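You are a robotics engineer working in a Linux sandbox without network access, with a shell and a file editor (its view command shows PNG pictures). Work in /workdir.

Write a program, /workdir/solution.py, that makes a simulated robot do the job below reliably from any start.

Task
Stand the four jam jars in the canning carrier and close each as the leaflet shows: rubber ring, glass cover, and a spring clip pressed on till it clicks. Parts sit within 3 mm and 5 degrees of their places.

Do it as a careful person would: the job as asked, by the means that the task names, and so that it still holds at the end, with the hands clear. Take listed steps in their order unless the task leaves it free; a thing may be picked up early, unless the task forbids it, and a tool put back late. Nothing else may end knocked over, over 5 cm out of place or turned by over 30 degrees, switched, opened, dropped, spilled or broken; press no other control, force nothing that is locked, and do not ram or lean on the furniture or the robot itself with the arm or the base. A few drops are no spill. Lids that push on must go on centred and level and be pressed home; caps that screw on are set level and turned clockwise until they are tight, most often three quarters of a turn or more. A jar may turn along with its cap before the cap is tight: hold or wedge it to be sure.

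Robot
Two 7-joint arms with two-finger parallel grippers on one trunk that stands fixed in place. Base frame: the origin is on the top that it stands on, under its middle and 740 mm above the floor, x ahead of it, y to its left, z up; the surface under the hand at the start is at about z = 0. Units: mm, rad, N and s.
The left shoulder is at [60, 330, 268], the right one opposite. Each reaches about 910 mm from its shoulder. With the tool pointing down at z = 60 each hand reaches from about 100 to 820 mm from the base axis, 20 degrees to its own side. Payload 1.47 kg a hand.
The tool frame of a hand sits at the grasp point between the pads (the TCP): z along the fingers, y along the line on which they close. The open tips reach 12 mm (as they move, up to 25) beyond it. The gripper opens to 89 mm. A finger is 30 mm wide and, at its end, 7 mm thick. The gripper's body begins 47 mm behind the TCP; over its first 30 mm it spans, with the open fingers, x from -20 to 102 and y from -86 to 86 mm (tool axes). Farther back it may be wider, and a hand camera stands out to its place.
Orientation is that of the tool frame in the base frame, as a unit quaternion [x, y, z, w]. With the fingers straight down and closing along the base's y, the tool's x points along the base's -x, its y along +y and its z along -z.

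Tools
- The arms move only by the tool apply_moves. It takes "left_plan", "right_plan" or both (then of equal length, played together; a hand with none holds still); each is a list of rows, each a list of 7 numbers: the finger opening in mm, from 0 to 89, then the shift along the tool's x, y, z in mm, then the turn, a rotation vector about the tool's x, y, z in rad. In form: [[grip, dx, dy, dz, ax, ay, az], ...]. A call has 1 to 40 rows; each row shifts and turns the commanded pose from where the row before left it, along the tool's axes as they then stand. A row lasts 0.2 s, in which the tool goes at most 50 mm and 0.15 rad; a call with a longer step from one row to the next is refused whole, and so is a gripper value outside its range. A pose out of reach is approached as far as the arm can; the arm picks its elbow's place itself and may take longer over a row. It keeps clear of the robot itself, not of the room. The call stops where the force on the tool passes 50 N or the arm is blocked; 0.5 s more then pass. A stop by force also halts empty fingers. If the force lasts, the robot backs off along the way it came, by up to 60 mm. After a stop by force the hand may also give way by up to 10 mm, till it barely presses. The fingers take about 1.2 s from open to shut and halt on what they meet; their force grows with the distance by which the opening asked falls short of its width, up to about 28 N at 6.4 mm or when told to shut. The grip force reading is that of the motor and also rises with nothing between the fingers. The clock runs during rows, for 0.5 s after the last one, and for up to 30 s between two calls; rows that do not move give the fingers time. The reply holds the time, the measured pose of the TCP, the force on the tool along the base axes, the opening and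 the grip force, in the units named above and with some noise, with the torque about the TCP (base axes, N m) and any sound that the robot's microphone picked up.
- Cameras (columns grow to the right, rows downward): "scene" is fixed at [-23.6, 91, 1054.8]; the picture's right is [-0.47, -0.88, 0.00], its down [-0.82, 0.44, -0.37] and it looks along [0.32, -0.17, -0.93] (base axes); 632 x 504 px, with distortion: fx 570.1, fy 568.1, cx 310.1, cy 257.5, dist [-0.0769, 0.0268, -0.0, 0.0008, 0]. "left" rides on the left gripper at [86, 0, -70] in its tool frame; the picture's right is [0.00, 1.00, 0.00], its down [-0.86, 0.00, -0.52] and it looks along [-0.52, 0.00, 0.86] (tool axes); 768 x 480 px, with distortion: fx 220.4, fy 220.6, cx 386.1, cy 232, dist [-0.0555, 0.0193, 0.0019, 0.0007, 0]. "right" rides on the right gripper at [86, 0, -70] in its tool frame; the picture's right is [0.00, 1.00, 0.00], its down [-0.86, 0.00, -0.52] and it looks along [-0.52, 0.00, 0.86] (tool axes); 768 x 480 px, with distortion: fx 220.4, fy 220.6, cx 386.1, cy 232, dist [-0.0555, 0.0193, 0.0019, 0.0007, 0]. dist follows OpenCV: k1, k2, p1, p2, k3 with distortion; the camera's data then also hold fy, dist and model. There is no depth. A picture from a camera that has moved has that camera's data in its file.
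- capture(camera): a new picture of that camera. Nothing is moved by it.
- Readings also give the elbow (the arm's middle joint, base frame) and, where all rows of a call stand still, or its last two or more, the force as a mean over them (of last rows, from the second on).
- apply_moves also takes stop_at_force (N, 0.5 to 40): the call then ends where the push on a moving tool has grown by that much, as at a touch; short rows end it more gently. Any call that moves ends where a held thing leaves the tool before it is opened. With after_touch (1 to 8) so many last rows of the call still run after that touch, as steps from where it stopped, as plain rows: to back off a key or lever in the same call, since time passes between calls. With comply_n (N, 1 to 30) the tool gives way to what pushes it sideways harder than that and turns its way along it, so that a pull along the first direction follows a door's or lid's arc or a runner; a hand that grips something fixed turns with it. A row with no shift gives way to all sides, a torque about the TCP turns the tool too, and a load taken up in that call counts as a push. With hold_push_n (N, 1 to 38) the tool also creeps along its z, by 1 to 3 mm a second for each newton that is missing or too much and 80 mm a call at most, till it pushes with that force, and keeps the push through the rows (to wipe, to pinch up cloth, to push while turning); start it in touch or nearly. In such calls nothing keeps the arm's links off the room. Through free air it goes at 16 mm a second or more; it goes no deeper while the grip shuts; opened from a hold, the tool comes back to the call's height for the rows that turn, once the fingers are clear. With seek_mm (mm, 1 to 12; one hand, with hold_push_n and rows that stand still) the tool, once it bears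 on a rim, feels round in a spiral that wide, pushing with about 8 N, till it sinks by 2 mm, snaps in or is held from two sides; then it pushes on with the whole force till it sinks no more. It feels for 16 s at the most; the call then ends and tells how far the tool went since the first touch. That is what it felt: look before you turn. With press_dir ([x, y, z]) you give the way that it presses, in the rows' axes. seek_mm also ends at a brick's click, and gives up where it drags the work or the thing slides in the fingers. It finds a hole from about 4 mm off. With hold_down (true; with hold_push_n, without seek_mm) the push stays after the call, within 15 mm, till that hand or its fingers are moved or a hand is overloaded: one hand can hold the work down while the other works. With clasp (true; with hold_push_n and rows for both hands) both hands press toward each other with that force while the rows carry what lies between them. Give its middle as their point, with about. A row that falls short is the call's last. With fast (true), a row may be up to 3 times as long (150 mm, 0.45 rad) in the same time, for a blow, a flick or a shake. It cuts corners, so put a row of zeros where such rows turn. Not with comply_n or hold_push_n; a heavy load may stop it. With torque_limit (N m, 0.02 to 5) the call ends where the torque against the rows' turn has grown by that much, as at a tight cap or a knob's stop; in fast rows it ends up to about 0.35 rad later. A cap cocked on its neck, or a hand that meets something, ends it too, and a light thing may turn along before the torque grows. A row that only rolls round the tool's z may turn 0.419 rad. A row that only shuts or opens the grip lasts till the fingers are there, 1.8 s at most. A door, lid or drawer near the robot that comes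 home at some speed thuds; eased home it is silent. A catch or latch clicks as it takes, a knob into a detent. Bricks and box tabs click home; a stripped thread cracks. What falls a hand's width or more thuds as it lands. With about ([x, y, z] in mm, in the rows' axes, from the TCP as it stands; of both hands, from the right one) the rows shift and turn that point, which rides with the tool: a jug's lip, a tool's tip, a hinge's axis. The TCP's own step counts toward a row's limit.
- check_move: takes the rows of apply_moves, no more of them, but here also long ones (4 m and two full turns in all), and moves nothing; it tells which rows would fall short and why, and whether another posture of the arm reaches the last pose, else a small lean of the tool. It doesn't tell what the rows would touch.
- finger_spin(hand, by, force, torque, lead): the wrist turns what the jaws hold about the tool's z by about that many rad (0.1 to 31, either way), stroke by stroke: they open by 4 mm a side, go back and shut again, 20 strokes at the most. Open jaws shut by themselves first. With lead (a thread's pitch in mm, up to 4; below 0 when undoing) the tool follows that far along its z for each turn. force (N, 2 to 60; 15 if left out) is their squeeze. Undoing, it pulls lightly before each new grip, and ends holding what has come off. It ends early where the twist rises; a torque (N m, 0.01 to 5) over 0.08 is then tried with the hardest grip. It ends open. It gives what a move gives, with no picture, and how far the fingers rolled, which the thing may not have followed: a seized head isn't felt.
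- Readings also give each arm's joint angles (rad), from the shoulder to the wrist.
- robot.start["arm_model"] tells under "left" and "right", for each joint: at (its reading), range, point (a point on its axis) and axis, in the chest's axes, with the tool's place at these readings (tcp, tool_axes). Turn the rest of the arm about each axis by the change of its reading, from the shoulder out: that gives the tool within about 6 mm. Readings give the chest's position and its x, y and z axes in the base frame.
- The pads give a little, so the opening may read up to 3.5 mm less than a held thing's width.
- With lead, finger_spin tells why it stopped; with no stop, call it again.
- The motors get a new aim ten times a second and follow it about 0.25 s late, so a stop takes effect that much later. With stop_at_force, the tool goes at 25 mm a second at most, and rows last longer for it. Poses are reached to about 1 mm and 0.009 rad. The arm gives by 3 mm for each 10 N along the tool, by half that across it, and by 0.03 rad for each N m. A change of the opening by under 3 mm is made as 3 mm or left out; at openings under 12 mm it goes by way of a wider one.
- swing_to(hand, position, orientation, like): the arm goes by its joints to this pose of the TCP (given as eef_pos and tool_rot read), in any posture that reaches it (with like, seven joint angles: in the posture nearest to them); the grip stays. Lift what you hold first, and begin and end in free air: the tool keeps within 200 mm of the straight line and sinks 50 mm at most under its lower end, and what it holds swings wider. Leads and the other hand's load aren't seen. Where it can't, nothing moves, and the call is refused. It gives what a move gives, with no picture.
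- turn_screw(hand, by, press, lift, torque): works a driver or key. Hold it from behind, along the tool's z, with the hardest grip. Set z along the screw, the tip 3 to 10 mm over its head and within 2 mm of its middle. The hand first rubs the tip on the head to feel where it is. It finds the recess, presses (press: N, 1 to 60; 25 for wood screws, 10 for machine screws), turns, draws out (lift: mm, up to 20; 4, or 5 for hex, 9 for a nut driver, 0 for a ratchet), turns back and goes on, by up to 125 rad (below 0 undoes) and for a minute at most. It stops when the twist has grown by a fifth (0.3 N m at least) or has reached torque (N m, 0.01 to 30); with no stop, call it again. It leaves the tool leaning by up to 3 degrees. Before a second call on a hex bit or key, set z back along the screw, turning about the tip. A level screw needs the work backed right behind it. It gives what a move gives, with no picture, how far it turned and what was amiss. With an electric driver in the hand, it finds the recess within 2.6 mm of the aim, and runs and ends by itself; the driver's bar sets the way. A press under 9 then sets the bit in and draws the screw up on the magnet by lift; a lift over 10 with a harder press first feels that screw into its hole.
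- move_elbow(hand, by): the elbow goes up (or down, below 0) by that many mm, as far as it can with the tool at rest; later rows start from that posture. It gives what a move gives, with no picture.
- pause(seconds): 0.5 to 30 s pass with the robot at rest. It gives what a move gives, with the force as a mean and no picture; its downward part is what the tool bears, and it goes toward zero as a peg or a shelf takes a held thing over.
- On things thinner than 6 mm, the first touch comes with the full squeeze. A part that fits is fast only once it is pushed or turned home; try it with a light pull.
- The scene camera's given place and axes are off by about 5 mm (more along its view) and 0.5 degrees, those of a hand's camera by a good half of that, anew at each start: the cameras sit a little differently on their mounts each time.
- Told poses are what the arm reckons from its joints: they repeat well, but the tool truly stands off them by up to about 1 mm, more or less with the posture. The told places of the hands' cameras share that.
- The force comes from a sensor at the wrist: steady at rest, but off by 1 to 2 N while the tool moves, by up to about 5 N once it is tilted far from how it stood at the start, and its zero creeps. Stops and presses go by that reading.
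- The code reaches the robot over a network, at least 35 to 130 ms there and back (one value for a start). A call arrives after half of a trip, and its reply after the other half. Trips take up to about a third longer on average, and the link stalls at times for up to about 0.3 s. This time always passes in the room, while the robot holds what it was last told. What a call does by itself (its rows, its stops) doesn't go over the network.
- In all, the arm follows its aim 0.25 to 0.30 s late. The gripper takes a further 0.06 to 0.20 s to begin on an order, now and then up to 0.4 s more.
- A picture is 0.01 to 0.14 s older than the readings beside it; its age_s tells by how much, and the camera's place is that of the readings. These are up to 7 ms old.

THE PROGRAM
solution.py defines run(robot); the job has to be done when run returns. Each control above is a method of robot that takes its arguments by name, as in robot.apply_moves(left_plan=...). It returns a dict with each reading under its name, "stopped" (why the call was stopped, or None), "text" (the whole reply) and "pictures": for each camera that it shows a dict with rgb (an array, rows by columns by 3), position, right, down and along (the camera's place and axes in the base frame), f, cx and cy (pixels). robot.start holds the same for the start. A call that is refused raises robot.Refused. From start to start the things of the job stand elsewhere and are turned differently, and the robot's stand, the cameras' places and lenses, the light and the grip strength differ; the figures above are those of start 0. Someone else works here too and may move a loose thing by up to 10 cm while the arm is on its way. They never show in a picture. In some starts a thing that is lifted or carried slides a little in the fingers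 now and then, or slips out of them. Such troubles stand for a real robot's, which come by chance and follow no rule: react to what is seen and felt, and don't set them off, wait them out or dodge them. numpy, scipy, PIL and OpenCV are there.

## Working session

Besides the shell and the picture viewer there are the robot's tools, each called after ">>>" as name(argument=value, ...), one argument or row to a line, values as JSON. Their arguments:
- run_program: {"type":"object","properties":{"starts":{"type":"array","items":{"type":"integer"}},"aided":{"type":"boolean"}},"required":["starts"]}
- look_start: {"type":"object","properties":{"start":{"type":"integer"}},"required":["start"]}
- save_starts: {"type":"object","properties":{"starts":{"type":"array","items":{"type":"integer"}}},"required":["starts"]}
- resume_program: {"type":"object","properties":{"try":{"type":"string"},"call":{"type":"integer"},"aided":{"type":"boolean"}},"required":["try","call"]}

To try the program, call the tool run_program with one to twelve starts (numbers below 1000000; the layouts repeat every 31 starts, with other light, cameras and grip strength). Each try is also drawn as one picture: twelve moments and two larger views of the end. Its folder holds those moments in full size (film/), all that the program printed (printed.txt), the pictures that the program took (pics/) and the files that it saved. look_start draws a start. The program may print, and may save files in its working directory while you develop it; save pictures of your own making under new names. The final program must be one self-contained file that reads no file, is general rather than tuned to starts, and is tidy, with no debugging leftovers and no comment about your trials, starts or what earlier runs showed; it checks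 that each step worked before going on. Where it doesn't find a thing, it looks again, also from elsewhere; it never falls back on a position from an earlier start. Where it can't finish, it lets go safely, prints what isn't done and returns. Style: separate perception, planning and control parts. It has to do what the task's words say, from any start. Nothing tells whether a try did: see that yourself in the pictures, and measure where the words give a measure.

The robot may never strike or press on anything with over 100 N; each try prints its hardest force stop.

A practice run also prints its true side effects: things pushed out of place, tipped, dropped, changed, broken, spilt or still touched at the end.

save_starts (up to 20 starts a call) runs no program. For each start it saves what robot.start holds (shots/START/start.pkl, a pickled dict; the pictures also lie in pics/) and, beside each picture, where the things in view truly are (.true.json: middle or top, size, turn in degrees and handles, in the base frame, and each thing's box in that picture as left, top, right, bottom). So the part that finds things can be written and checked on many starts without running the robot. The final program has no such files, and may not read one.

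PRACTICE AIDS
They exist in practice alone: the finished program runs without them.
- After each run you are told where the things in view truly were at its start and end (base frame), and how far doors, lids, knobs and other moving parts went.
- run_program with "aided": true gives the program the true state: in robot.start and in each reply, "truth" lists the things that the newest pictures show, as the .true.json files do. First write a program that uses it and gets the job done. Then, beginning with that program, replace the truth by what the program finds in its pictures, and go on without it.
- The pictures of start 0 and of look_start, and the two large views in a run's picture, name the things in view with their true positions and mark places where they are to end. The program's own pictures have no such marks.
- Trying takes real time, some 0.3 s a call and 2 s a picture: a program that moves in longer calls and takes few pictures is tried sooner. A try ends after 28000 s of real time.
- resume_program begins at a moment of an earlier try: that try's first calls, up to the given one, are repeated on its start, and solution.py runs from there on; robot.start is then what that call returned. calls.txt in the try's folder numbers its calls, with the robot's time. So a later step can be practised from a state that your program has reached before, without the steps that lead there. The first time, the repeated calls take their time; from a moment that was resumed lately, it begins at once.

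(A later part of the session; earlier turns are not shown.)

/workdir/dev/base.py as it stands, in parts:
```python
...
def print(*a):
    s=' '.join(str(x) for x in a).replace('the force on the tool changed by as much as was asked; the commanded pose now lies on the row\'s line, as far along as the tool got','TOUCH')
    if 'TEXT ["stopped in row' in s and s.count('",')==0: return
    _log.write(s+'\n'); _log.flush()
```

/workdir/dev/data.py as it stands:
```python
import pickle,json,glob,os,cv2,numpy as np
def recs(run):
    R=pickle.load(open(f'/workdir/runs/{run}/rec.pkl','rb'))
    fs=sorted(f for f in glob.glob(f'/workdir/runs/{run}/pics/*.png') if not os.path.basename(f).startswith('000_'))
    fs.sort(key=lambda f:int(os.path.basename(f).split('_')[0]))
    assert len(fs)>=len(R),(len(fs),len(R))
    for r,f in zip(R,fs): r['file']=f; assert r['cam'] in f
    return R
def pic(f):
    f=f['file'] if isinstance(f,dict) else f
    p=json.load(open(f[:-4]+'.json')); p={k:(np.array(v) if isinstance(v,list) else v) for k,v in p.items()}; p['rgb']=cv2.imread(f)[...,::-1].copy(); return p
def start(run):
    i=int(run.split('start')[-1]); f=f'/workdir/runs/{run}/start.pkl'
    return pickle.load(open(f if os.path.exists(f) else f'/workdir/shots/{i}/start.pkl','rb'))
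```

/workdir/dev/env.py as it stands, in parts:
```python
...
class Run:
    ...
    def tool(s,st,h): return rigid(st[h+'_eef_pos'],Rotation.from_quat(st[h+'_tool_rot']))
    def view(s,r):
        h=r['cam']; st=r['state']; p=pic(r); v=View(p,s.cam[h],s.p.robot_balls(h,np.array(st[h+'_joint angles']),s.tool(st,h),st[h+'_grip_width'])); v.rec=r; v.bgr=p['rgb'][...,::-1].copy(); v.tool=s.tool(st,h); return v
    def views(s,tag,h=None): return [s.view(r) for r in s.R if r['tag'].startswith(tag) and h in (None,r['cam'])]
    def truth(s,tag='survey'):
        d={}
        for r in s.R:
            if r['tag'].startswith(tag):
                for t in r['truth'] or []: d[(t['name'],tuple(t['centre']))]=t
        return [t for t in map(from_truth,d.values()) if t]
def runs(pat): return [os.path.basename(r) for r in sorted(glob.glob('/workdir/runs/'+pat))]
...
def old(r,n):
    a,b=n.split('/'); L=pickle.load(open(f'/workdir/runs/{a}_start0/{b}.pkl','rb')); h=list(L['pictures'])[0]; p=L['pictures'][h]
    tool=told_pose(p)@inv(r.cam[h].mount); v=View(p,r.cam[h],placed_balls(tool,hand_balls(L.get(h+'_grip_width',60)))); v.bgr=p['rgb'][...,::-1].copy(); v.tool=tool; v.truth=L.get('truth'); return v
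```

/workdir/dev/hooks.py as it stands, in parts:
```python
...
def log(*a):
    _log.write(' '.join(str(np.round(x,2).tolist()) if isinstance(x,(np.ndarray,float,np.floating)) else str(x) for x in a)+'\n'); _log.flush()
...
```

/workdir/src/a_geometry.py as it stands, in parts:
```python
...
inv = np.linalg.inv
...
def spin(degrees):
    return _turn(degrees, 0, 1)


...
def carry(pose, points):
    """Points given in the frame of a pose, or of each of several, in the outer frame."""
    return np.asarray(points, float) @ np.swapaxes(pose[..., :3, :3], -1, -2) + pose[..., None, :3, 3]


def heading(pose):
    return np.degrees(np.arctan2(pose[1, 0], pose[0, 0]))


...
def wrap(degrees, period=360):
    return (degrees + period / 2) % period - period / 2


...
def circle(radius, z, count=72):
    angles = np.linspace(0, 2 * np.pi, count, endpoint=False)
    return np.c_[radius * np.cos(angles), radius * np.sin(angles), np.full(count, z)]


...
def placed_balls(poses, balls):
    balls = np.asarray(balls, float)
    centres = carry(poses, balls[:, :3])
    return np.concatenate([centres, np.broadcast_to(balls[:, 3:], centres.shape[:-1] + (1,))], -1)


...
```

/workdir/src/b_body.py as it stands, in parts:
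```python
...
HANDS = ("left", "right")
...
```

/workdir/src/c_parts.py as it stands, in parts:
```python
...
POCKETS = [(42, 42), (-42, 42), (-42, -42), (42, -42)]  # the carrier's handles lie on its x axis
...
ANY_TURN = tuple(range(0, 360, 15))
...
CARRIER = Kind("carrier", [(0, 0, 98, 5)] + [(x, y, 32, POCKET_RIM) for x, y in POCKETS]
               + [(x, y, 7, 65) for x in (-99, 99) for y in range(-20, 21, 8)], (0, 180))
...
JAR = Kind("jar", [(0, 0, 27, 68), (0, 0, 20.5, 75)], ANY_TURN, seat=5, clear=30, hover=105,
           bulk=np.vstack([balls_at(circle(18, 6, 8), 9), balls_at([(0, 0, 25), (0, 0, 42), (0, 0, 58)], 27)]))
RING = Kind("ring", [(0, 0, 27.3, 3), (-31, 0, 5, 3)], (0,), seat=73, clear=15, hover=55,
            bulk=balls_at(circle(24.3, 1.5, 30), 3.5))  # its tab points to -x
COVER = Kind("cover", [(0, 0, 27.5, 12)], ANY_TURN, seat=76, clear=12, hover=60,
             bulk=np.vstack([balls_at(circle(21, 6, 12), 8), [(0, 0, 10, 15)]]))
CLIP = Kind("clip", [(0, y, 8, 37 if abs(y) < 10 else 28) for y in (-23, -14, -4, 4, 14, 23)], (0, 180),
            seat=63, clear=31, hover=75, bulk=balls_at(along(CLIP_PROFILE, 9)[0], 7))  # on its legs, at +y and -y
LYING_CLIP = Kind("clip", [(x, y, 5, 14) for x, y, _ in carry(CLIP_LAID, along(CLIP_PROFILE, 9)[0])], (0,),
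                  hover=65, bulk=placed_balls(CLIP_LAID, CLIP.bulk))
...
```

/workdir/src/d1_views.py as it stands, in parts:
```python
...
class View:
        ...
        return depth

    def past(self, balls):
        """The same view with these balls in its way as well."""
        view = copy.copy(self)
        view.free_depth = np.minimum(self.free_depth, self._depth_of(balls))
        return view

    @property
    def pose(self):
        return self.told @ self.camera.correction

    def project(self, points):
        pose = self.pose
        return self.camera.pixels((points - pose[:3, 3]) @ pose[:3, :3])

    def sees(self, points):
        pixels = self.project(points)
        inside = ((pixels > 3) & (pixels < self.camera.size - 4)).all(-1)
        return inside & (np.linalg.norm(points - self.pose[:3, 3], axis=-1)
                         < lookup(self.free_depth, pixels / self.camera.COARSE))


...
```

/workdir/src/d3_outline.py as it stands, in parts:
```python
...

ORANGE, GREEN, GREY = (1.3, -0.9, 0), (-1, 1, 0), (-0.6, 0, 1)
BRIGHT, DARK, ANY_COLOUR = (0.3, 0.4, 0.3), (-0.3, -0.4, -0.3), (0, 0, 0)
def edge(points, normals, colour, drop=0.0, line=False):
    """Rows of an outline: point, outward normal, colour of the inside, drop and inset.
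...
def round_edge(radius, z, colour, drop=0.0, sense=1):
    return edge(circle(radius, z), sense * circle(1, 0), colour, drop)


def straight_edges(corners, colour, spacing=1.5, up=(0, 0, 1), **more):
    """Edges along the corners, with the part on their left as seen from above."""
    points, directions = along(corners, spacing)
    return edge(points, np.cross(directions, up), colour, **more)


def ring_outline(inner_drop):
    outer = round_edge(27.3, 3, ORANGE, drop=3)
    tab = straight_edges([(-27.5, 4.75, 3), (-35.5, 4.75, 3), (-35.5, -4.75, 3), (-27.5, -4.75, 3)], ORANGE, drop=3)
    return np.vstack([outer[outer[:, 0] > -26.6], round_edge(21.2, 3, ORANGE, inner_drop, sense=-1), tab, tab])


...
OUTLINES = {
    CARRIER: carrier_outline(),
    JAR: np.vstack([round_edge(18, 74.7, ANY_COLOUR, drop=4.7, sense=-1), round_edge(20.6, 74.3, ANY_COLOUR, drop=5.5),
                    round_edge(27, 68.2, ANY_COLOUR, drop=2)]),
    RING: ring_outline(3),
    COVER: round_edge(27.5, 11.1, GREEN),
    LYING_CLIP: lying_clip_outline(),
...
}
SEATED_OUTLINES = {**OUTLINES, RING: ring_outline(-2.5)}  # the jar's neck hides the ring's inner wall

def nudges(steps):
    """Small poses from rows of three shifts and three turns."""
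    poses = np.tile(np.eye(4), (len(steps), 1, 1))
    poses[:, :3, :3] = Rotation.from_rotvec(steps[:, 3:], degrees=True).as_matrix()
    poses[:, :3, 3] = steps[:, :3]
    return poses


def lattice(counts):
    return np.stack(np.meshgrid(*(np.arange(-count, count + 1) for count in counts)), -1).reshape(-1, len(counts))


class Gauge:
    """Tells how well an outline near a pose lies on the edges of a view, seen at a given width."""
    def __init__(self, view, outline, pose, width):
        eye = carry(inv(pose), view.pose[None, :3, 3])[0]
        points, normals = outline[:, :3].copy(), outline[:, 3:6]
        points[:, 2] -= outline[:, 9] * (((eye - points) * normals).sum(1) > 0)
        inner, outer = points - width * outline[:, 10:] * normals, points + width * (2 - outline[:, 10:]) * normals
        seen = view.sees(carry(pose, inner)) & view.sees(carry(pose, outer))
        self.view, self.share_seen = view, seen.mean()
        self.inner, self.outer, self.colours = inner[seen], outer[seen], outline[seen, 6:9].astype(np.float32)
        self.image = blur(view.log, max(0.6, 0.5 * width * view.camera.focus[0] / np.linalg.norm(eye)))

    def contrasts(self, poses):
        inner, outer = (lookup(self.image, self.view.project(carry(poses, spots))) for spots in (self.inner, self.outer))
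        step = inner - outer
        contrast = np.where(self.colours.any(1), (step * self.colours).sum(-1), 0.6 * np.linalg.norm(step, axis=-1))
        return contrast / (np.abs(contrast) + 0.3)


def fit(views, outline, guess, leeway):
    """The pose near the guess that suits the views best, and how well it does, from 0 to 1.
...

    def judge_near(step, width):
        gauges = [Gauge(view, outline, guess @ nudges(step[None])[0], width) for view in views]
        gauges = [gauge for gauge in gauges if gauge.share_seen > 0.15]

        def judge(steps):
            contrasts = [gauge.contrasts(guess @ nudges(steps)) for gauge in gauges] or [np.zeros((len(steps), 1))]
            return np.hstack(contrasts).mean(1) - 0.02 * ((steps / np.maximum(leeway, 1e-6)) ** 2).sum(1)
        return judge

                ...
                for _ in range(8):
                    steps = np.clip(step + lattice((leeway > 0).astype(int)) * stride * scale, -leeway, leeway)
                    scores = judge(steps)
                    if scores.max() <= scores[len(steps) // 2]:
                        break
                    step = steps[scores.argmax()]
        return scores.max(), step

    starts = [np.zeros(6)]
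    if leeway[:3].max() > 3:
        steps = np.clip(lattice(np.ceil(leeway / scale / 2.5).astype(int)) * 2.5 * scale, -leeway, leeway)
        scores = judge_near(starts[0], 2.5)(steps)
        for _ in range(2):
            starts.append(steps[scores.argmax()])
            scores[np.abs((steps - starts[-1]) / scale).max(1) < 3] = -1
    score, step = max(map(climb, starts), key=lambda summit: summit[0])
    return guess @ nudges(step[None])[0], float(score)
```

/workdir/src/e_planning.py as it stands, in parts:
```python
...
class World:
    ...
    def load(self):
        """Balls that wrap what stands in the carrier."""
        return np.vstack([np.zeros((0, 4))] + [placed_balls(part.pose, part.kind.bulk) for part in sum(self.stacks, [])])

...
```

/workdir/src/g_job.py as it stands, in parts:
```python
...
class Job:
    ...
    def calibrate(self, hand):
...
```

View /workdir/view/a.png

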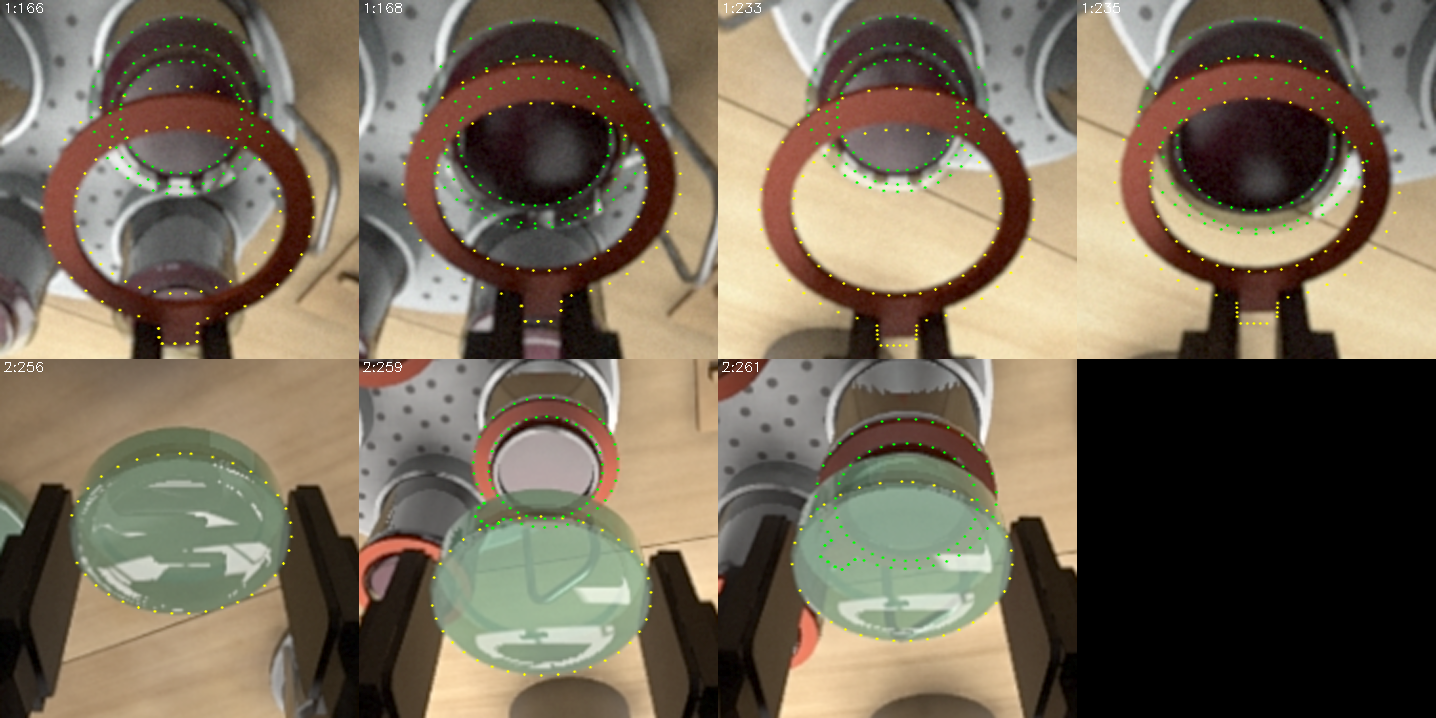

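```bash
cd /workdir && HALF=62 F=2.3 python3 dev/show.py 015_start0 323 345 367 389 404 408 411 015_start2 252 254 | tail -1; cat > dev/slides.py <<'E'
"true place of the held thing in the tool's frame, capture by capture"
exec(open('/workdir/dev/env.py').read())
for a in runs(sys.argv[1]):
    r=Run(a); N=pickle.load(open(f'/workdir/runs/{a}/notes.pkl','rb')); last=None; seq=[]
    for n in N+[None]:
        if n and n['what']=='hand' and n['truth']:
            rec=r.R[n['rec']]; T=r.tool(rec['state'],rec['cam']); seq.append((rec['n'],n['kind'],carry(inv(T),[n['truth']['centre']])[0],n['truth']['tilt'],rec['state'][rec['cam']+'_grip_width']))
        elif n is None or (n['what']=='see ' and seq and r.R[n['rec']]['n']!=seq[-1][0]):
            if seq:
                d=np.array([s[2] for s in seq])-seq[0][2]
                if np.abs(d).max()>1.4 or np.ptp([s[3] for s in seq])>1: print(a,seq[0][:2],' '.join('%d:%s t%d'%(s[0],x.round(1).tolist(),s[3]) for s,x in zip(seq,d))[:230])
            seq=[]
E
python3 dev/slides.py '015*'
```

```text
015_start0 (320, 'COVER') 320:[0.0, 0.0, 0.0] t0 323:[0.0, -0.1, -0.7] t0 325:[0.3, 0.2, 0.3] t11
015_start0 (342, 'COVER') 342:[0.0, 0.0, 0.0] t0 345:[0.4, -0.2, -0.2] t0 347:[1.1, 0.4, -0.0] t10
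015_start0 (364, 'COVER') 364:[0.0, 0.0, 0.0] t0 367:[0.5, 0.8, 0.4] t0 369:[-0.1, -0.1, 0.6] t10
015_start0 (386, 'COVER') 386:[0.0, 0.0, 0.0] t0 389:[-0.5, -0.2, 0.2] t0 391:[-0.3, 0.3, -0.7] t10
015_start0 (455, 'COVER') 455:[0.0, 0.0, 0.0] t180 459:[0.4, -0.5, 0.4] t180 461:[-0.1, 0.1, 0.3] t171 466:[0.4, 0.2, 0.7] t172 468:[-0.1, 0.7, 0.0] t172 473:[-0.2, 0.1, 0.5] t173 475:[-0.2, -0.2, 0.8] t173 483:[0.2, -0.2, 0.8] t174 488:[0.1, -0.0, 1.0] t1
015_start0 (550, 'COVER') 550:[0.0, 0.0, 0.0] t180 553:[-0.2, 0.3, 0.1] t180 555:[-0.7, -0.2, -0.4] t172 560:[-0.5, -0.1, 0.1] t173 562:[-0.9, -0.2, 0.2] t173 567:[-0.5, -0.6, 0.4] t174 569:[-0.9, -0.0, 0.2] t174
015_start2 (256, 'COVER') 256:[0.0, 0.0, 0.0] t0 259:[1.9, -0.2, 0.8] t1 261:[1.2, 0.3, 0.3] t1 266:[2.2, 0.1, 1.3] t10 270:[1.5, -0.3, 1.0] t10 275:[2.0, -0.3, 1.2] t9 280:[1.6, 0.4, 1.3] t8
```

View /workdir/view/a.png

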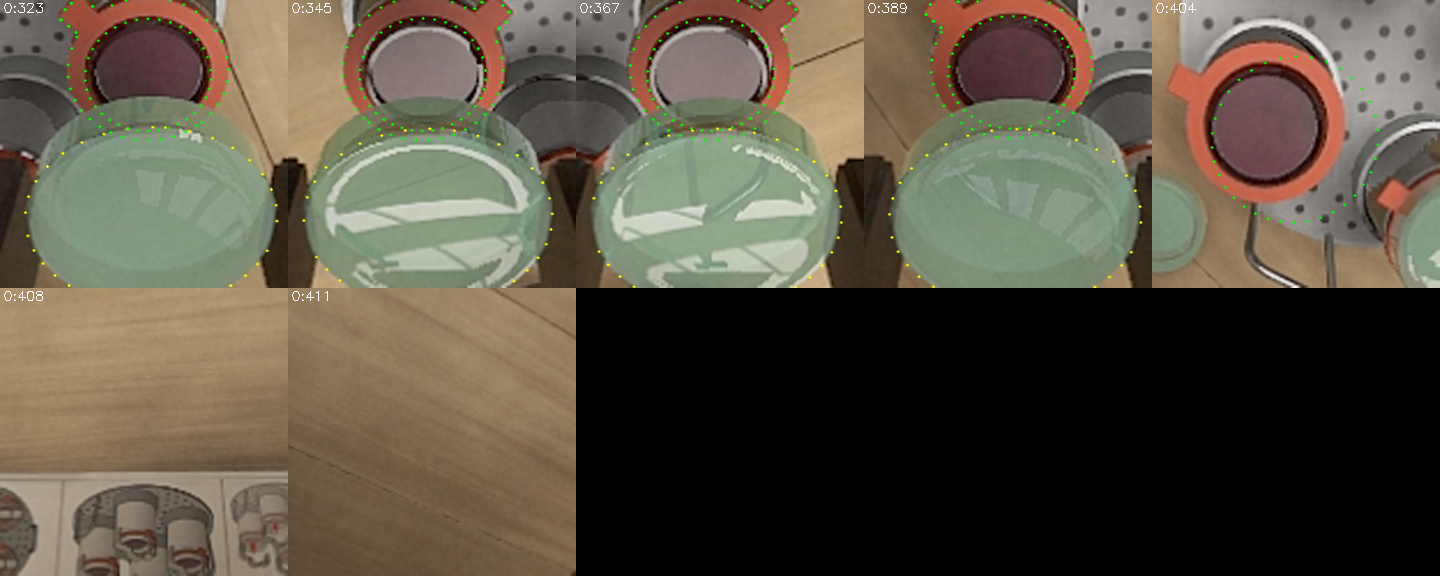

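```bash
cd /workdir && python3 - <<'E'
import re,glob,numpy as np,pickle
pairs=[];A=[]
for f in glob.glob('runs/015*/log.txt'):
    prev=None;pos=None
    for l in open(f):
        m=re.match(r'\d+ (apply|swing) \w (\[.*?\])',l)
        if m:
            last=pos; pos=np.array(eval(m[2]))
            if m[1]=='swing' or 'STOP' in l: prev=None
        m=re.match(r'\s+aim (\[.*?\])',l)
        if m:
            e=np.array(eval(m[1])); A.append(e)
            if prev is not None and -16<pos[2]-last[2]<0: pairs.append((prev,e))
            prev=e
A=np.array(A);P=np.array(pairs); print('aim sd',A.std(0).round(2),'mean',A.mean(0).round(2),len(P),'sd e',P[:,1].std(0).round(2),'sd of change',(P[:,1]-P[:,0]).std(0).round(2))
R=pickle.load(open('runs/015_start3/rec.pkl','rb'))
print([r['state']['left_wrist_torque'] for r in R[6:12]],[r['state']['left_wrist_torque'] for r in R[-7:]])
E
cat > dev/bench.py <<'E'
"loads the logged fits with their views"
exec(open('/workdir/dev/env.py').read())
def centre(kind,pose): return carry(pose,[{JAR:(0,0,37.5),RING:(-4,0,1.5),COVER:(0,0,6),LYING_CLIP:(-18.5,0,7),CLIP:(0,0,18.5),CARRIER:(0,0,32.5)}[kind]])[0]
def held(pat,K):
    "sequences of in-hand views with the hold measured before the grasp"
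    for a in runs(pat):
        r=Run(a); N=pickle.load(open(f'/workdir/runs/{a}/notes.pkl','rb')); seq=[]; prev=None
        for n in N+[None]:
            if n and n['what']=='hand' and n['kind']==K:
                v=r.view(r.R[n['rec']]); v.truth=n['truth']
                if not seq: hold=inv(n['guess'])@v.tool; pre=r.view(r.R[prev['rec']]); pre.fit=prev['pose']
                seq.append(v)
            elif n is None or (n['what']=='see ' and seq and n['rec']!=r.R.index(seq[-1].rec)):
                if seq and seq[0].truth and not seq[0].truth['tilt']>90: yield a,hold,pre,seq[:3]
                seq=[]
            if n and n['what']=='see ': prev=n
def six(d): return np.r_[d[:3,3],Rotation.from_matrix(d[:3,:3]).as_rotvec(degrees=True)]
E
cat > dev/t_hand.py <<'E'
exec(open('/workdir/dev/bench.py').read())
def ring(col,inner=None):
    outer = round_edge(27.3, 3, col, drop=3)
    tab = straight_edges([(-27.5, 4.75, 3), (-35.5, 4.75, 3), (-35.5, -4.75, 3), (-27.5, -4.75, 3)], col, drop=3)
    return np.vstack([outer[outer[:, 0] > -26.6], round_edge(21.2, 3, col, 3, sense=-1), tab])
V={'RING':{'chroma':ring((1,-1,0)),'any':ring((0,0,0))},
   'COVER':{'both':np.vstack([round_edge(27.5,11.1,GREEN),round_edge(27.5,11.1,GREEN,drop=11)]),'sil':round_edge(27.5,11.1,GREEN,drop=11),'any':np.vstack([round_edge(27.5,11.1,ANY_COLOUR),round_edge(27.5,11.1,ANY_COLOUR,drop=11)])},
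   'JAR':{'now':OUTLINES[JAR]}}
for K in V:
    S=list(held('015*',K))
    for name,o in V[K].items():
        for lee in ((0,2,3,0,0,0),(3,2,3,0,0,0),(3,2,3,0,10,0)):
            D=np.array([[np.r_[six(inv(v.tool@inv(hold))@p),s] for v in seq for p,s in [fit([v],o,v.tool@inv(hold),lee)]] for a,hold,pre,seq in S if len(seq)==3])[...,[0,1,2,4,6]]
            print(K,name,lee,len(D),'mean',D.mean((0,1)),'sd',D.std((0,1)),'within',(D-D.mean(1,keepdims=True)).std((0,1))*1.22)
E
python3 dev/t_hand.py | sed -E 's/ +/ /g'
```

```text
aim sd [0.45 0.46 0.38] mean [-0.11 -0.01  0.02] 74 sd e [0.4  0.36 0.37] sd of change [0.4  0.4  0.41]
[[0.02, -0.03, 0.0], [-0.01, -0.02, 0.0], [0.01, -0.01, 0.0], [0.01, -0.04, 0.0], [0.0, -0.01, 0.0], [0.02, 0.0, 0.0]] [[0.01, -0.08, -0.01], [0.03, -0.04, -0.01], [-0.02, -0.08, 0.01], [-0.03, -0.06, 0.01], [0.01, -0.05, 0.0], [0.02, -0.06, 0.0], [0.02, -0.05, 0.01]]
RING chroma (0, 2, 3, 0, 0, 0) 15 mean [ 0. 0.07 0.36 -0. 0.52] sd [0. 0.35 0.5 0. 0.05] within [0. 0.28 0.38 0. 0.04]
RING chroma (3, 2, 3, 0, 0, 0) 15 mean [ 0.22 0.05 0.62 -0. 0.53] sd [0.52 0.34 0.27 0. 0.05] within [0.36 0.27 0.27 0. 0.04]
RING chroma (3, 2, 3, 0, 10, 0) 15 mean [0.21 0.07 0.63 0.18 0.53] sd [0.47 0.33 0.42 1.48 0.05] within [0.28 0.27 0.38 1.41 0.03]
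RING any (0, 2, 3, 0, 0, 0) 15 mean [ 0. 0.06 0.25 -0. 0.69] sd [0. 0.33 0.48 0. 0.05] within [0. 0.28 0.29 0. 0.03]
RING any (3, 2, 3, 0, 0, 0) 15 mean [ 0.24 0.06 0.49 -0. 0.69] sd [0.46 0.31 0.2 0. 0.04] within [0.27 0.26 0.14 0. 0.03]
RING any (3, 2, 3, 0, 10, 0) 15 mean [0.21 0.05 0.46 0.06 0.7 ] sd [0.47 0.31 0.2 0.4 0.04] within [0.28 0.27 0.18 0.37 0.03]
COVER both (0, 2, 3, 0, 0, 0) 5 mean [ 0. 0.31 -0.33 0. 0.35] sd [0. 0.36 0.71 0. 0.02] within [0. 0.28 0.59 0. 0.01]
COVER both (3, 2, 3, 0, 0, 0) 5 mean [ 0.07 0.34 -0.28 0. 0.35] sd [0.46 0.39 0.43 0. 0.02] within [0.48 0.31 0.31 0. 0.02]
COVER both (3, 2, 3, 0, 10, 0) 5 mean [ 0.23 0.35 -0.14 -0.31 0.35] sd [0.59 0.39 0.29 0.59 0.02] within [0.55 0.29 0.24 0.55 0.02]
COVER sil (0, 2, 3, 0, 0, 0) 5 mean [ 0. 0.3 -0.42 0. 0.39] sd [0. 0.37 0.78 0. 0.04] within [0. 0.3 0.66 0. 0.04]
COVER sil (3, 2, 3, 0, 0, 0) 5 mean [ 0.03 0.32 -0.37 0. 0.39] sd [0.5 0.38 0.45 0. 0.04] within [0.55 0.29 0.32 0. 0.04]
COVER sil (3, 2, 3, 0, 10, 0) 5 mean [-0.07 0.33 -0.48 0.29 0.4 ] sd [0.49 0.37 0.4 0.72 0.04] within [0.47 0.27 0.36 0.76 0.04]
COVER any (0, 2, 3, 0, 0, 0) 5 mean [-0. 0.29 -0.33 0. 0.49] sd [0. 0.44 0.77 0. 0.05] within [0. 0.31 0.7 0. 0.06]
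COVER any (3, 2, 3, 0, 0, 0) 5 mean [-0.12 0.29 -0.42 0. 0.49] sd [0.42 0.45 0.52 0. 0.05] within [0.42 0.36 0.51 0. 0.06]
COVER any (3, 2, 3, 0, 10, 0) 5 mean [ 0.09 0.3 -0.19 -0.69 0.5 ] sd [0.56 0.45 0.44 0.58 0.05] within [0.53 0.28 0.48 0.36 0.06]
JAR now (0, 2, 3, 0, 0, 0) 16 mean [ 0. -0.06 0.02 0. 0.53] sd [0. 0.48 0.35 0. 0.03] within [0. 0.26 0.34 0. 0.02]
JAR now (3, 2, 3, 0, 0, 0) 16 mean [ 0. -0.02 -0.02 0. 0.53] sd [0.69 0.51 0.42 0. 0.03] within [0.53 0.3 0.42 0. 0.02]
JAR now (3, 2, 3, 0, 10, 0) 16 mean [-0.07 -0.07 0.01 0.02 0.54] sd [0.72 0.51 0.49 0.84 0.03] within [0.69 0.27 0.52 0.73 0.02]
```

```bash
cd /workdir && python3 - <<'E'
def sub(path, old, new, count=1):
    s=open(path).read(); assert old in s, (path, old); open(path,'w').write(s.replace(old,new,count))
p='src/d3_outline.py'
sub(p,'ORANGE, GREEN, GREY = (1.3, -0.9, 0), (-1, 1, 0), (-0.6, 0, 1)','ORANGE, LIGHT_ORANGE, GREEN, GREY = (1, -1, 0), (1.3, -0.9, 0), (-1, 1, 0), (-0.6, 0, 1)')
sub(p,'def ring_outline(inner_drop):','def ring_outline(inner_colour, inner_drop):')
sub(p,'round_edge(21.2, 3, ORANGE, inner_drop, sense=-1)','round_edge(21.2, 3, inner_colour, inner_drop, sense=-1)')
sub(p,'RING: ring_outline(3),','RING: ring_outline(ORANGE, 3),')
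sub(p,"RING: ring_outline(-2.5)}  # the jar's neck hides the ring's inner wall","RING: ring_outline(LIGHT_ORANGE, -2.5)}  # the dark neck stands in the ring")
sub(p,'COVER: round_edge(27.5, 11.1, GREEN),','COVER: np.vstack([round_edge(27.5, 11.1, GREEN), round_edge(27.5, 11.1, GREEN, drop=11)]),')
sub(p,'''    def contrasts(self, poses):
''','''    def contrasts(self, poses, colour_blind=False):
''')
sub(p,'''        contrast = np.where(self.colours.any(1), (step * self.colours).sum(-1), 0.6 * np.linalg.norm(step, axis=-1))
''','''        coloured = self.colours.any(1) & (self.is_line | (not colour_blind))
        contrast = np.where(coloured, (step * self.colours).sum(-1), 0.6 * np.linalg.norm(step, axis=-1))
''')
sub(p,'''        self.view, self.share_seen = view, seen.mean()
''','''        self.view, self.share_seen, self.is_line = view, seen.mean(), outline[seen, 10] == 0
''')
s=open(p).read()
a=s.index('    def judge_near'); b=s.index('    starts = [np')
s=s[:a]+'''    def judge_near(step, width, colour_blind=False):
        gauges = [Gauge(view, outline, guess @ nudges(step[None])[0], width) for view in views]
        gauges = [gauge for gauge in gauges if gauge.share_seen > 0.15]

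        def judge(steps):
            contrasts = [gauge.contrasts(guess @ nudges(steps), colour_blind) for gauge in gauges]
            strain = ((steps / np.maximum(leeway, 1e-6)) ** 2).sum(1)
            return (np.hstack(contrasts).mean(1) if gauges else 0) - 0.02 * strain
        return judge

    def climb(step, judge, strides):
        for stride in strides:
            for _ in range(8):
                steps = np.clip(step + lattice((leeway > 0).astype(int)) * stride * scale, -leeway, leeway)
                scores = judge(steps)
                if scores.max() <= scores[len(steps) // 2]:
                    break
                step = steps[scores.argmax()]
        return step, scores.max()

    def summit(step):
        step, _ = climb(step, judge_near(step, 1.6), [0.8])
        return climb(step, judge_near(step, 0.9), [0.5, 0.25])

'''+s[b:]
s=s.replace('''    score, step = max(map(climb, starts), key=lambda summit: summit[0])
''','''    step, score = max(map(summit, starts), key=lambda found: found[1])
    # Colours tell which edge is meant; where exactly it lies is told better by its whole contrast.
    step, _ = climb(step, judge_near(step, 0.6, colour_blind=True), [0.1])
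''')
open(p,'w').write(s)
sub('src/d1_views.py','''    @property
    def pose(self):
        return self.told @ self.camera.correction
''','''    @property
    def pose(self):
        return self.told @ self.camera.correction

    @property
    def tool(self):
        return self.told @ inv(self.camera.mount)
''')
sub('dev/env.py',"v.bgr=p['rgb'][...,::-1].copy(); v.tool=s.tool(st,h); return v","v.bgr=p['rgb'][...,::-1].copy(); return v")
sub('dev/env.py',"v.tool=tool; ","")
E
cat runs/015_start0/pics/*323*.json | head -c 700; echo
cat > dev/t_hand.py <<'E'
exec(open('/workdir/dev/bench.py').read())
pat=sys.argv[1]
for K in sys.argv[2:]:
    S=list(held(pat,K)); o=OUTLINES[globals()[K]]
    for lee in ((8,2,8,0,0,0),(5,2,5,0,15,0)):
        D=np.array([[np.r_[six(inv(v.tool@inv(hold))@p),s] for v in seq for p,s in [fit([v],o,v.tool@inv(hold),lee)]] for a,hold,pre,seq in S if len(seq)==3])[...,[0,1,2,4,6]]
        print(K,lee,len(D),'mean',D.mean((0,1)),'sd',D.std((0,1)),'within',(D-D.mean(1,keepdims=True)).std((0,1))*1.22,'max',np.abs(D).max((0,1))[:4],'min',D[...,4].min().round(2))
E
cat > dev/t_see.py <<'E'
exec(open('/workdir/dev/bench.py').read())
from collections import defaultdict
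out=defaultdict(list)
for a in runs(sys.argv[1]):
    r=Run(a); N=pickle.load(open(f'/workdir/runs/{a}/notes.pkl','rb'))
    for i,n in enumerate(N):
        t=n['truth']; kind=globals()[n['kind']]
        if n['what']!='see ' or n['nv']>1 or not t or t['tilt']>1 or n['kind'] not in (sys.argv[2:] or [n['kind']]) or np.linalg.norm(centre(kind,n['guess'])-t['centre'])>10: continue
        v=r.view(r.R[n['rec']]); hs=[m for m in N[max(0,i-2):i] if m['rec']==n['rec'] and m['what']=='hand']
        if hs: v=v.past(placed_balls(hs[0]['guess'],globals()[hs[0]['kind']].bulk))
        seated=n['guess'][2,3]>50; p,s=fit([v],(SEATED_OUTLINES if seated else OUTLINES)[kind],n['guess'],n['leeway'])
        e=centre(kind,p)-t['centre']; d=v.pose[:2,3]-p[:2,3]; rng=np.linalg.norm(d); d=v.tool[:2,0]/np.linalg.norm(v.tool[:2,0])
        out[(n['kind'],bool(seated),bool(hs),int(v.pose[2,3]-p[2,3]-kind.top)//40*40)].append([e[:2]@d,e[1]*d[0]-e[0]*d[1],wrap(heading(p)-t['yaw'],90)*(kind.turns!=ANY_TURN),s])
for k in sorted(out):
    D=np.array(out[k]); print(k,len(D),'mean',D.mean(0),'sd',D.std(0),'max',np.abs(D).max(0)[:3].round(1),'min',D[:,3].min().round(2))
E
python3 dev/t_hand.py '015*' RING COVER JAR | sed -E 's/ +/ /g'; python3 dev/t_see.py '015*' | sed -E 's/ +/ /g'
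```

```text
RING (8, 2, 8, 0, 0, 0) 15 mean [ 0.32 -0.04 0.49 -0. 0.56] sd [0.33 0.26 0.26 0. 0.04] within [0.09 0.05 0.12 0. 0.03] max [0.9 0.7 1. 0. ] min 0.45
RING (5, 2, 5, 0, 15, 0) 15 mean [ 0.41 -0.04 0.69 -0.43 0.56] sd [0.36 0.26 0.29 0.47 0.04] within [0.14 0.04 0.18 0.4 0.03] max [1.2 0.7 1.5 1.77] min 0.45
COVER (8, 2, 8, 0, 0, 0) 5 mean [-0.24 0.4 -0.41 0. 0.38] sd [0.31 0.23 0.44 0. 0.02] within [0.31 0.12 0.43 0. 0.02] max [0.7 0.85 1.35 0. ] min 0.35
COVER (5, 2, 5, 0, 15, 0) 5 mean [-0.06 0.4 -0.24 -0.17 0.38] sd [0.46 0.29 0.28 0.44 0.02] within [0.45 0.17 0.25 0.46 0.02] max [1.15 0.9 0.75 1.25] min 0.35
JAR (8, 2, 8, 0, 0, 0) 16 mean [-0.17 0.02 -0.2 0. 0.56] sd [1.59 0.53 0.88 0. 0.03] within [1.07 0.16 0.67 0. 0.02] max [4.9 1.3 2.4 0. ] min 0.51
JAR (5, 2, 5, 0, 15, 0) 16 mean [ 0.02 -0.03 -0.01 0.02 0.56] sd [1.01 0.52 0.61 1.16 0.03] within [1.03 0.18 0.56 0.97 0.02] max [2.5 1.05 1.3 5.5 ] min 0.51
('CARRIER', False, True, 80) 16 mean [1. 0.06 0.11 0.23] sd [0.61 1.33 0.4 0.08] max [2.4 2.2 1. ] min 0.13
('CARRIER', False, True, 120) 2 mean [ 1.46 0.3 -0.01 0.2 ] sd [0.74 0.92 0.48 0. ] max [2.2 1.2 0.5] min 0.2
('CARRIER', False, True, 160) 18 mean [0.91 0.05 0.05 0.27] sd [0.45 1.08 0.32 0.08] max [1.8 1.9 0.5] min 0.16
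('COVER', False, False, 40) 4 mean [-0.29 0.18 0. 0.36] sd [0.44 0.16 0. 0.01] max [0.9 0.4 0. ] min 0.35
('COVER', False, False, 80) 6 mean [-0.19 0.39 0. 0.34] sd [0.37 0.26 0. 0.02] max [0.6 0.7 0. ] min 0.31
('COVER', False, False, 120) 5 mean [-0.68 1.24 0. 0.32] sd [0.38 0.4 0. 0.02] max [1.3 1.9 0. ] min 0.29
('COVER', True, False, 120) 3 mean [-0.04 0.12 0. 0.3 ] sd [0.2 0.62 0. 0.01] max [0.3 0.8 0. ] min 0.28
('JAR', False, False, 40) 16 mean [ 0.3 -0.12 0. 0.53] sd [0.73 0.6 0. 0.03] max [1.6 1.1 0. ] min 0.47
('JAR', False, False, 80) 16 mean [ 0.33 -0.13 0. 0.53] sd [0.6 0.62 0. 0.04] max [1.2 1.3 0. ] min 0.45
('JAR', False, False, 120) 6 mean [-0.01 0.45 0. 0.57] sd [0.41 0.4 0. 0.03] max [0.8 1.1 0. ] min 0.52
('JAR', False, False, 160) 26 mean [ 0.08 -0.1 0. 0.5 ] sd [0.54 0.72 0. 0.04] max [1.1 1.8 0. ] min 0.42
('JAR', False, True, 40) 3 mean [ 0.54 -0.57 0. 0.59] sd [0.54 0.51 0. 0.02] max [1.2 1.3 0. ] min 0.56
('JAR', False, True, 80) 20 mean [0.07 0.04 0. 0.56] sd [0.96 0.75 0. 0.03] max [1.9 1.5 0. ] min 0.5
('JAR', False, True, 120) 17 mean [-0.09 0.06 0. 0.52] sd [0.92 0.72 0. 0.02] max [1.5 1.4 0. ] min 0.47
('RING', False, False, 40) 16 mean [ 0.85 -0.27 -0.25 0.58] sd [0.93 0.53 0.29 0.02] max [2.4 1.1 1. ] min 0.56
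('RING', False, False, 80) 17 mean [ 0.59 -0.14 -0.04 0.57] sd [0.92 0.43 0.36 0.04] max [2.3 0.7 0.9] min 0.49
('RING', False, False, 120) 12 mean [ 0.53 -0.11 -0.08 0.51] sd [0.89 0.49 0.47 0.03] max [2.1 0.8 0.8] min 0.47
('RING', True, False, 80) 3 mean [ 1.13 0.19 -0.03 0.54] sd [0.41 0.4 0.19 0.01] max [1.6 0.7 0.3] min 0.53
('RING', True, False, 120) 10 mean [ 0.62 0.09 -0.33 0.54] sd [0.61 0.76 0.61 0.02] max [1.7 1.8 1.2] min 0.51
('RING', True, True, 80) 4 mean [ 0.47 0.61 -0.46 0.57] sd [0.13 0.12 0.16 0.09] max [0.7 0.8 0.6] min 0.41
('RING', True, True, 120) 14 mean [-0.28 0.31 -0.15 0.55] sd [0.44 0.64 0.76 0.05] max [1. 1.3 1.3] min 0.47
('RING', True, True, 160) 4 mean [-0.27 0.35 -0.13 0.51] sd [0.44 0.42 0.75 0.02] max [0.7 0.8 1.3] min 0.49cat: 'runs/015_start0/pics/*323*.json': No such file or directory
```

```bash
cd /workdir && cat > dev/t_rim.py <<'E'
exec(open('/workdir/dev/bench.py').read())
from scipy.optimize import minimize
for a in ('015_start0','015_start1','015_start2','015_start3'):
    r=Run(a); T=[t for t in r.truth() if t.kind is CARRIER][0]
    for h in HANDS:
        vs=[r.view(x) for x in r.R[12:18] if x['cam']==h]
        P=calibrate(vs,T.pose)
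        def sc(o,w=0.7): return np.hstack([Gauge(v,o,P,w).contrasts(P[None]) for v in vs]).mean()
        rims=lambda R,z,sx,sy: np.vstack([edge(circle(R,z)+(x/42*sx,y/42*sy,0),s*circle(1,0),BRIGHT,line=True) for x,y in POCKETS for s in (1,-1)])
        m=minimize(lambda p:-sc(rims(*p)),[30.5,27.5,42,42],method='Nelder-Mead',options=dict(initial_simplex=np.array([30.5,27.5,42,42])+np.vstack([np.zeros(4),np.eye(4)*0.7]),xatol=0.05,fatol=1e-3))
        print(a,h,m.x,-m.fun.round(2))
S=list(held('015*','JAR'))
tab={}
for R in (23,24,25,26,27):
    row=[]
    for z in (0,1,2,3,4,6,9):
        o=round_edge(R,z,ANY_COLOUR); o=o[o[:,0]>0.3*R]; c=[]
        for a,hold,pre,seq in S:
            for v in seq[:2]:
                P=v.tool@inv(hold); P=P@spin(np.degrees(np.arctan2(*carry(inv(P),v.pose[None,:3,3])[0][1::-1]))); c.append(Gauge(v,o,P,0.7).contrasts(P[None]).mean())
        row.append(np.nanmean(c))
    print(R,np.array(row))
E
python3 dev/t_rim.py 2>&1 | grep -v Warn; ls runs/015_start0/film | tail -4
```

```text
015_start0 left [30.96 24.83 42.71 42.72] 0.45
015_start0 right [31.   24.82 42.73 42.72] 0.39
015_start1 left [30.96 24.85 42.71 42.69] 0.32
015_start1 right [31.02 24.83 42.73 42.73] 0.27
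015_start2 left [30.97 24.85 42.71 42.74] 0.34
015_start2 right [30.98 24.83 42.73 42.74] 0.38
015_start3 left [30.96 24.99 42.68 42.7 ] 0.42
015_start3 right [30.95 24.96 42.69 42.69] 0.36
23 [0.28 0.3  0.3  0.28 0.25 0.18 0.16]
24 [0.22 0.23 0.26 0.29 0.3  0.26 0.17]
25 [0.27 0.24 0.23 0.23 0.25 0.3  0.24]
26 [0.37 0.36 0.32 0.29 0.27 0.27 0.32]
27 [0.29 0.34 0.37 0.38 0.37 0.32 0.32]
08_403s.png
09_499s.png
10_683s.png
11_730s.png
```

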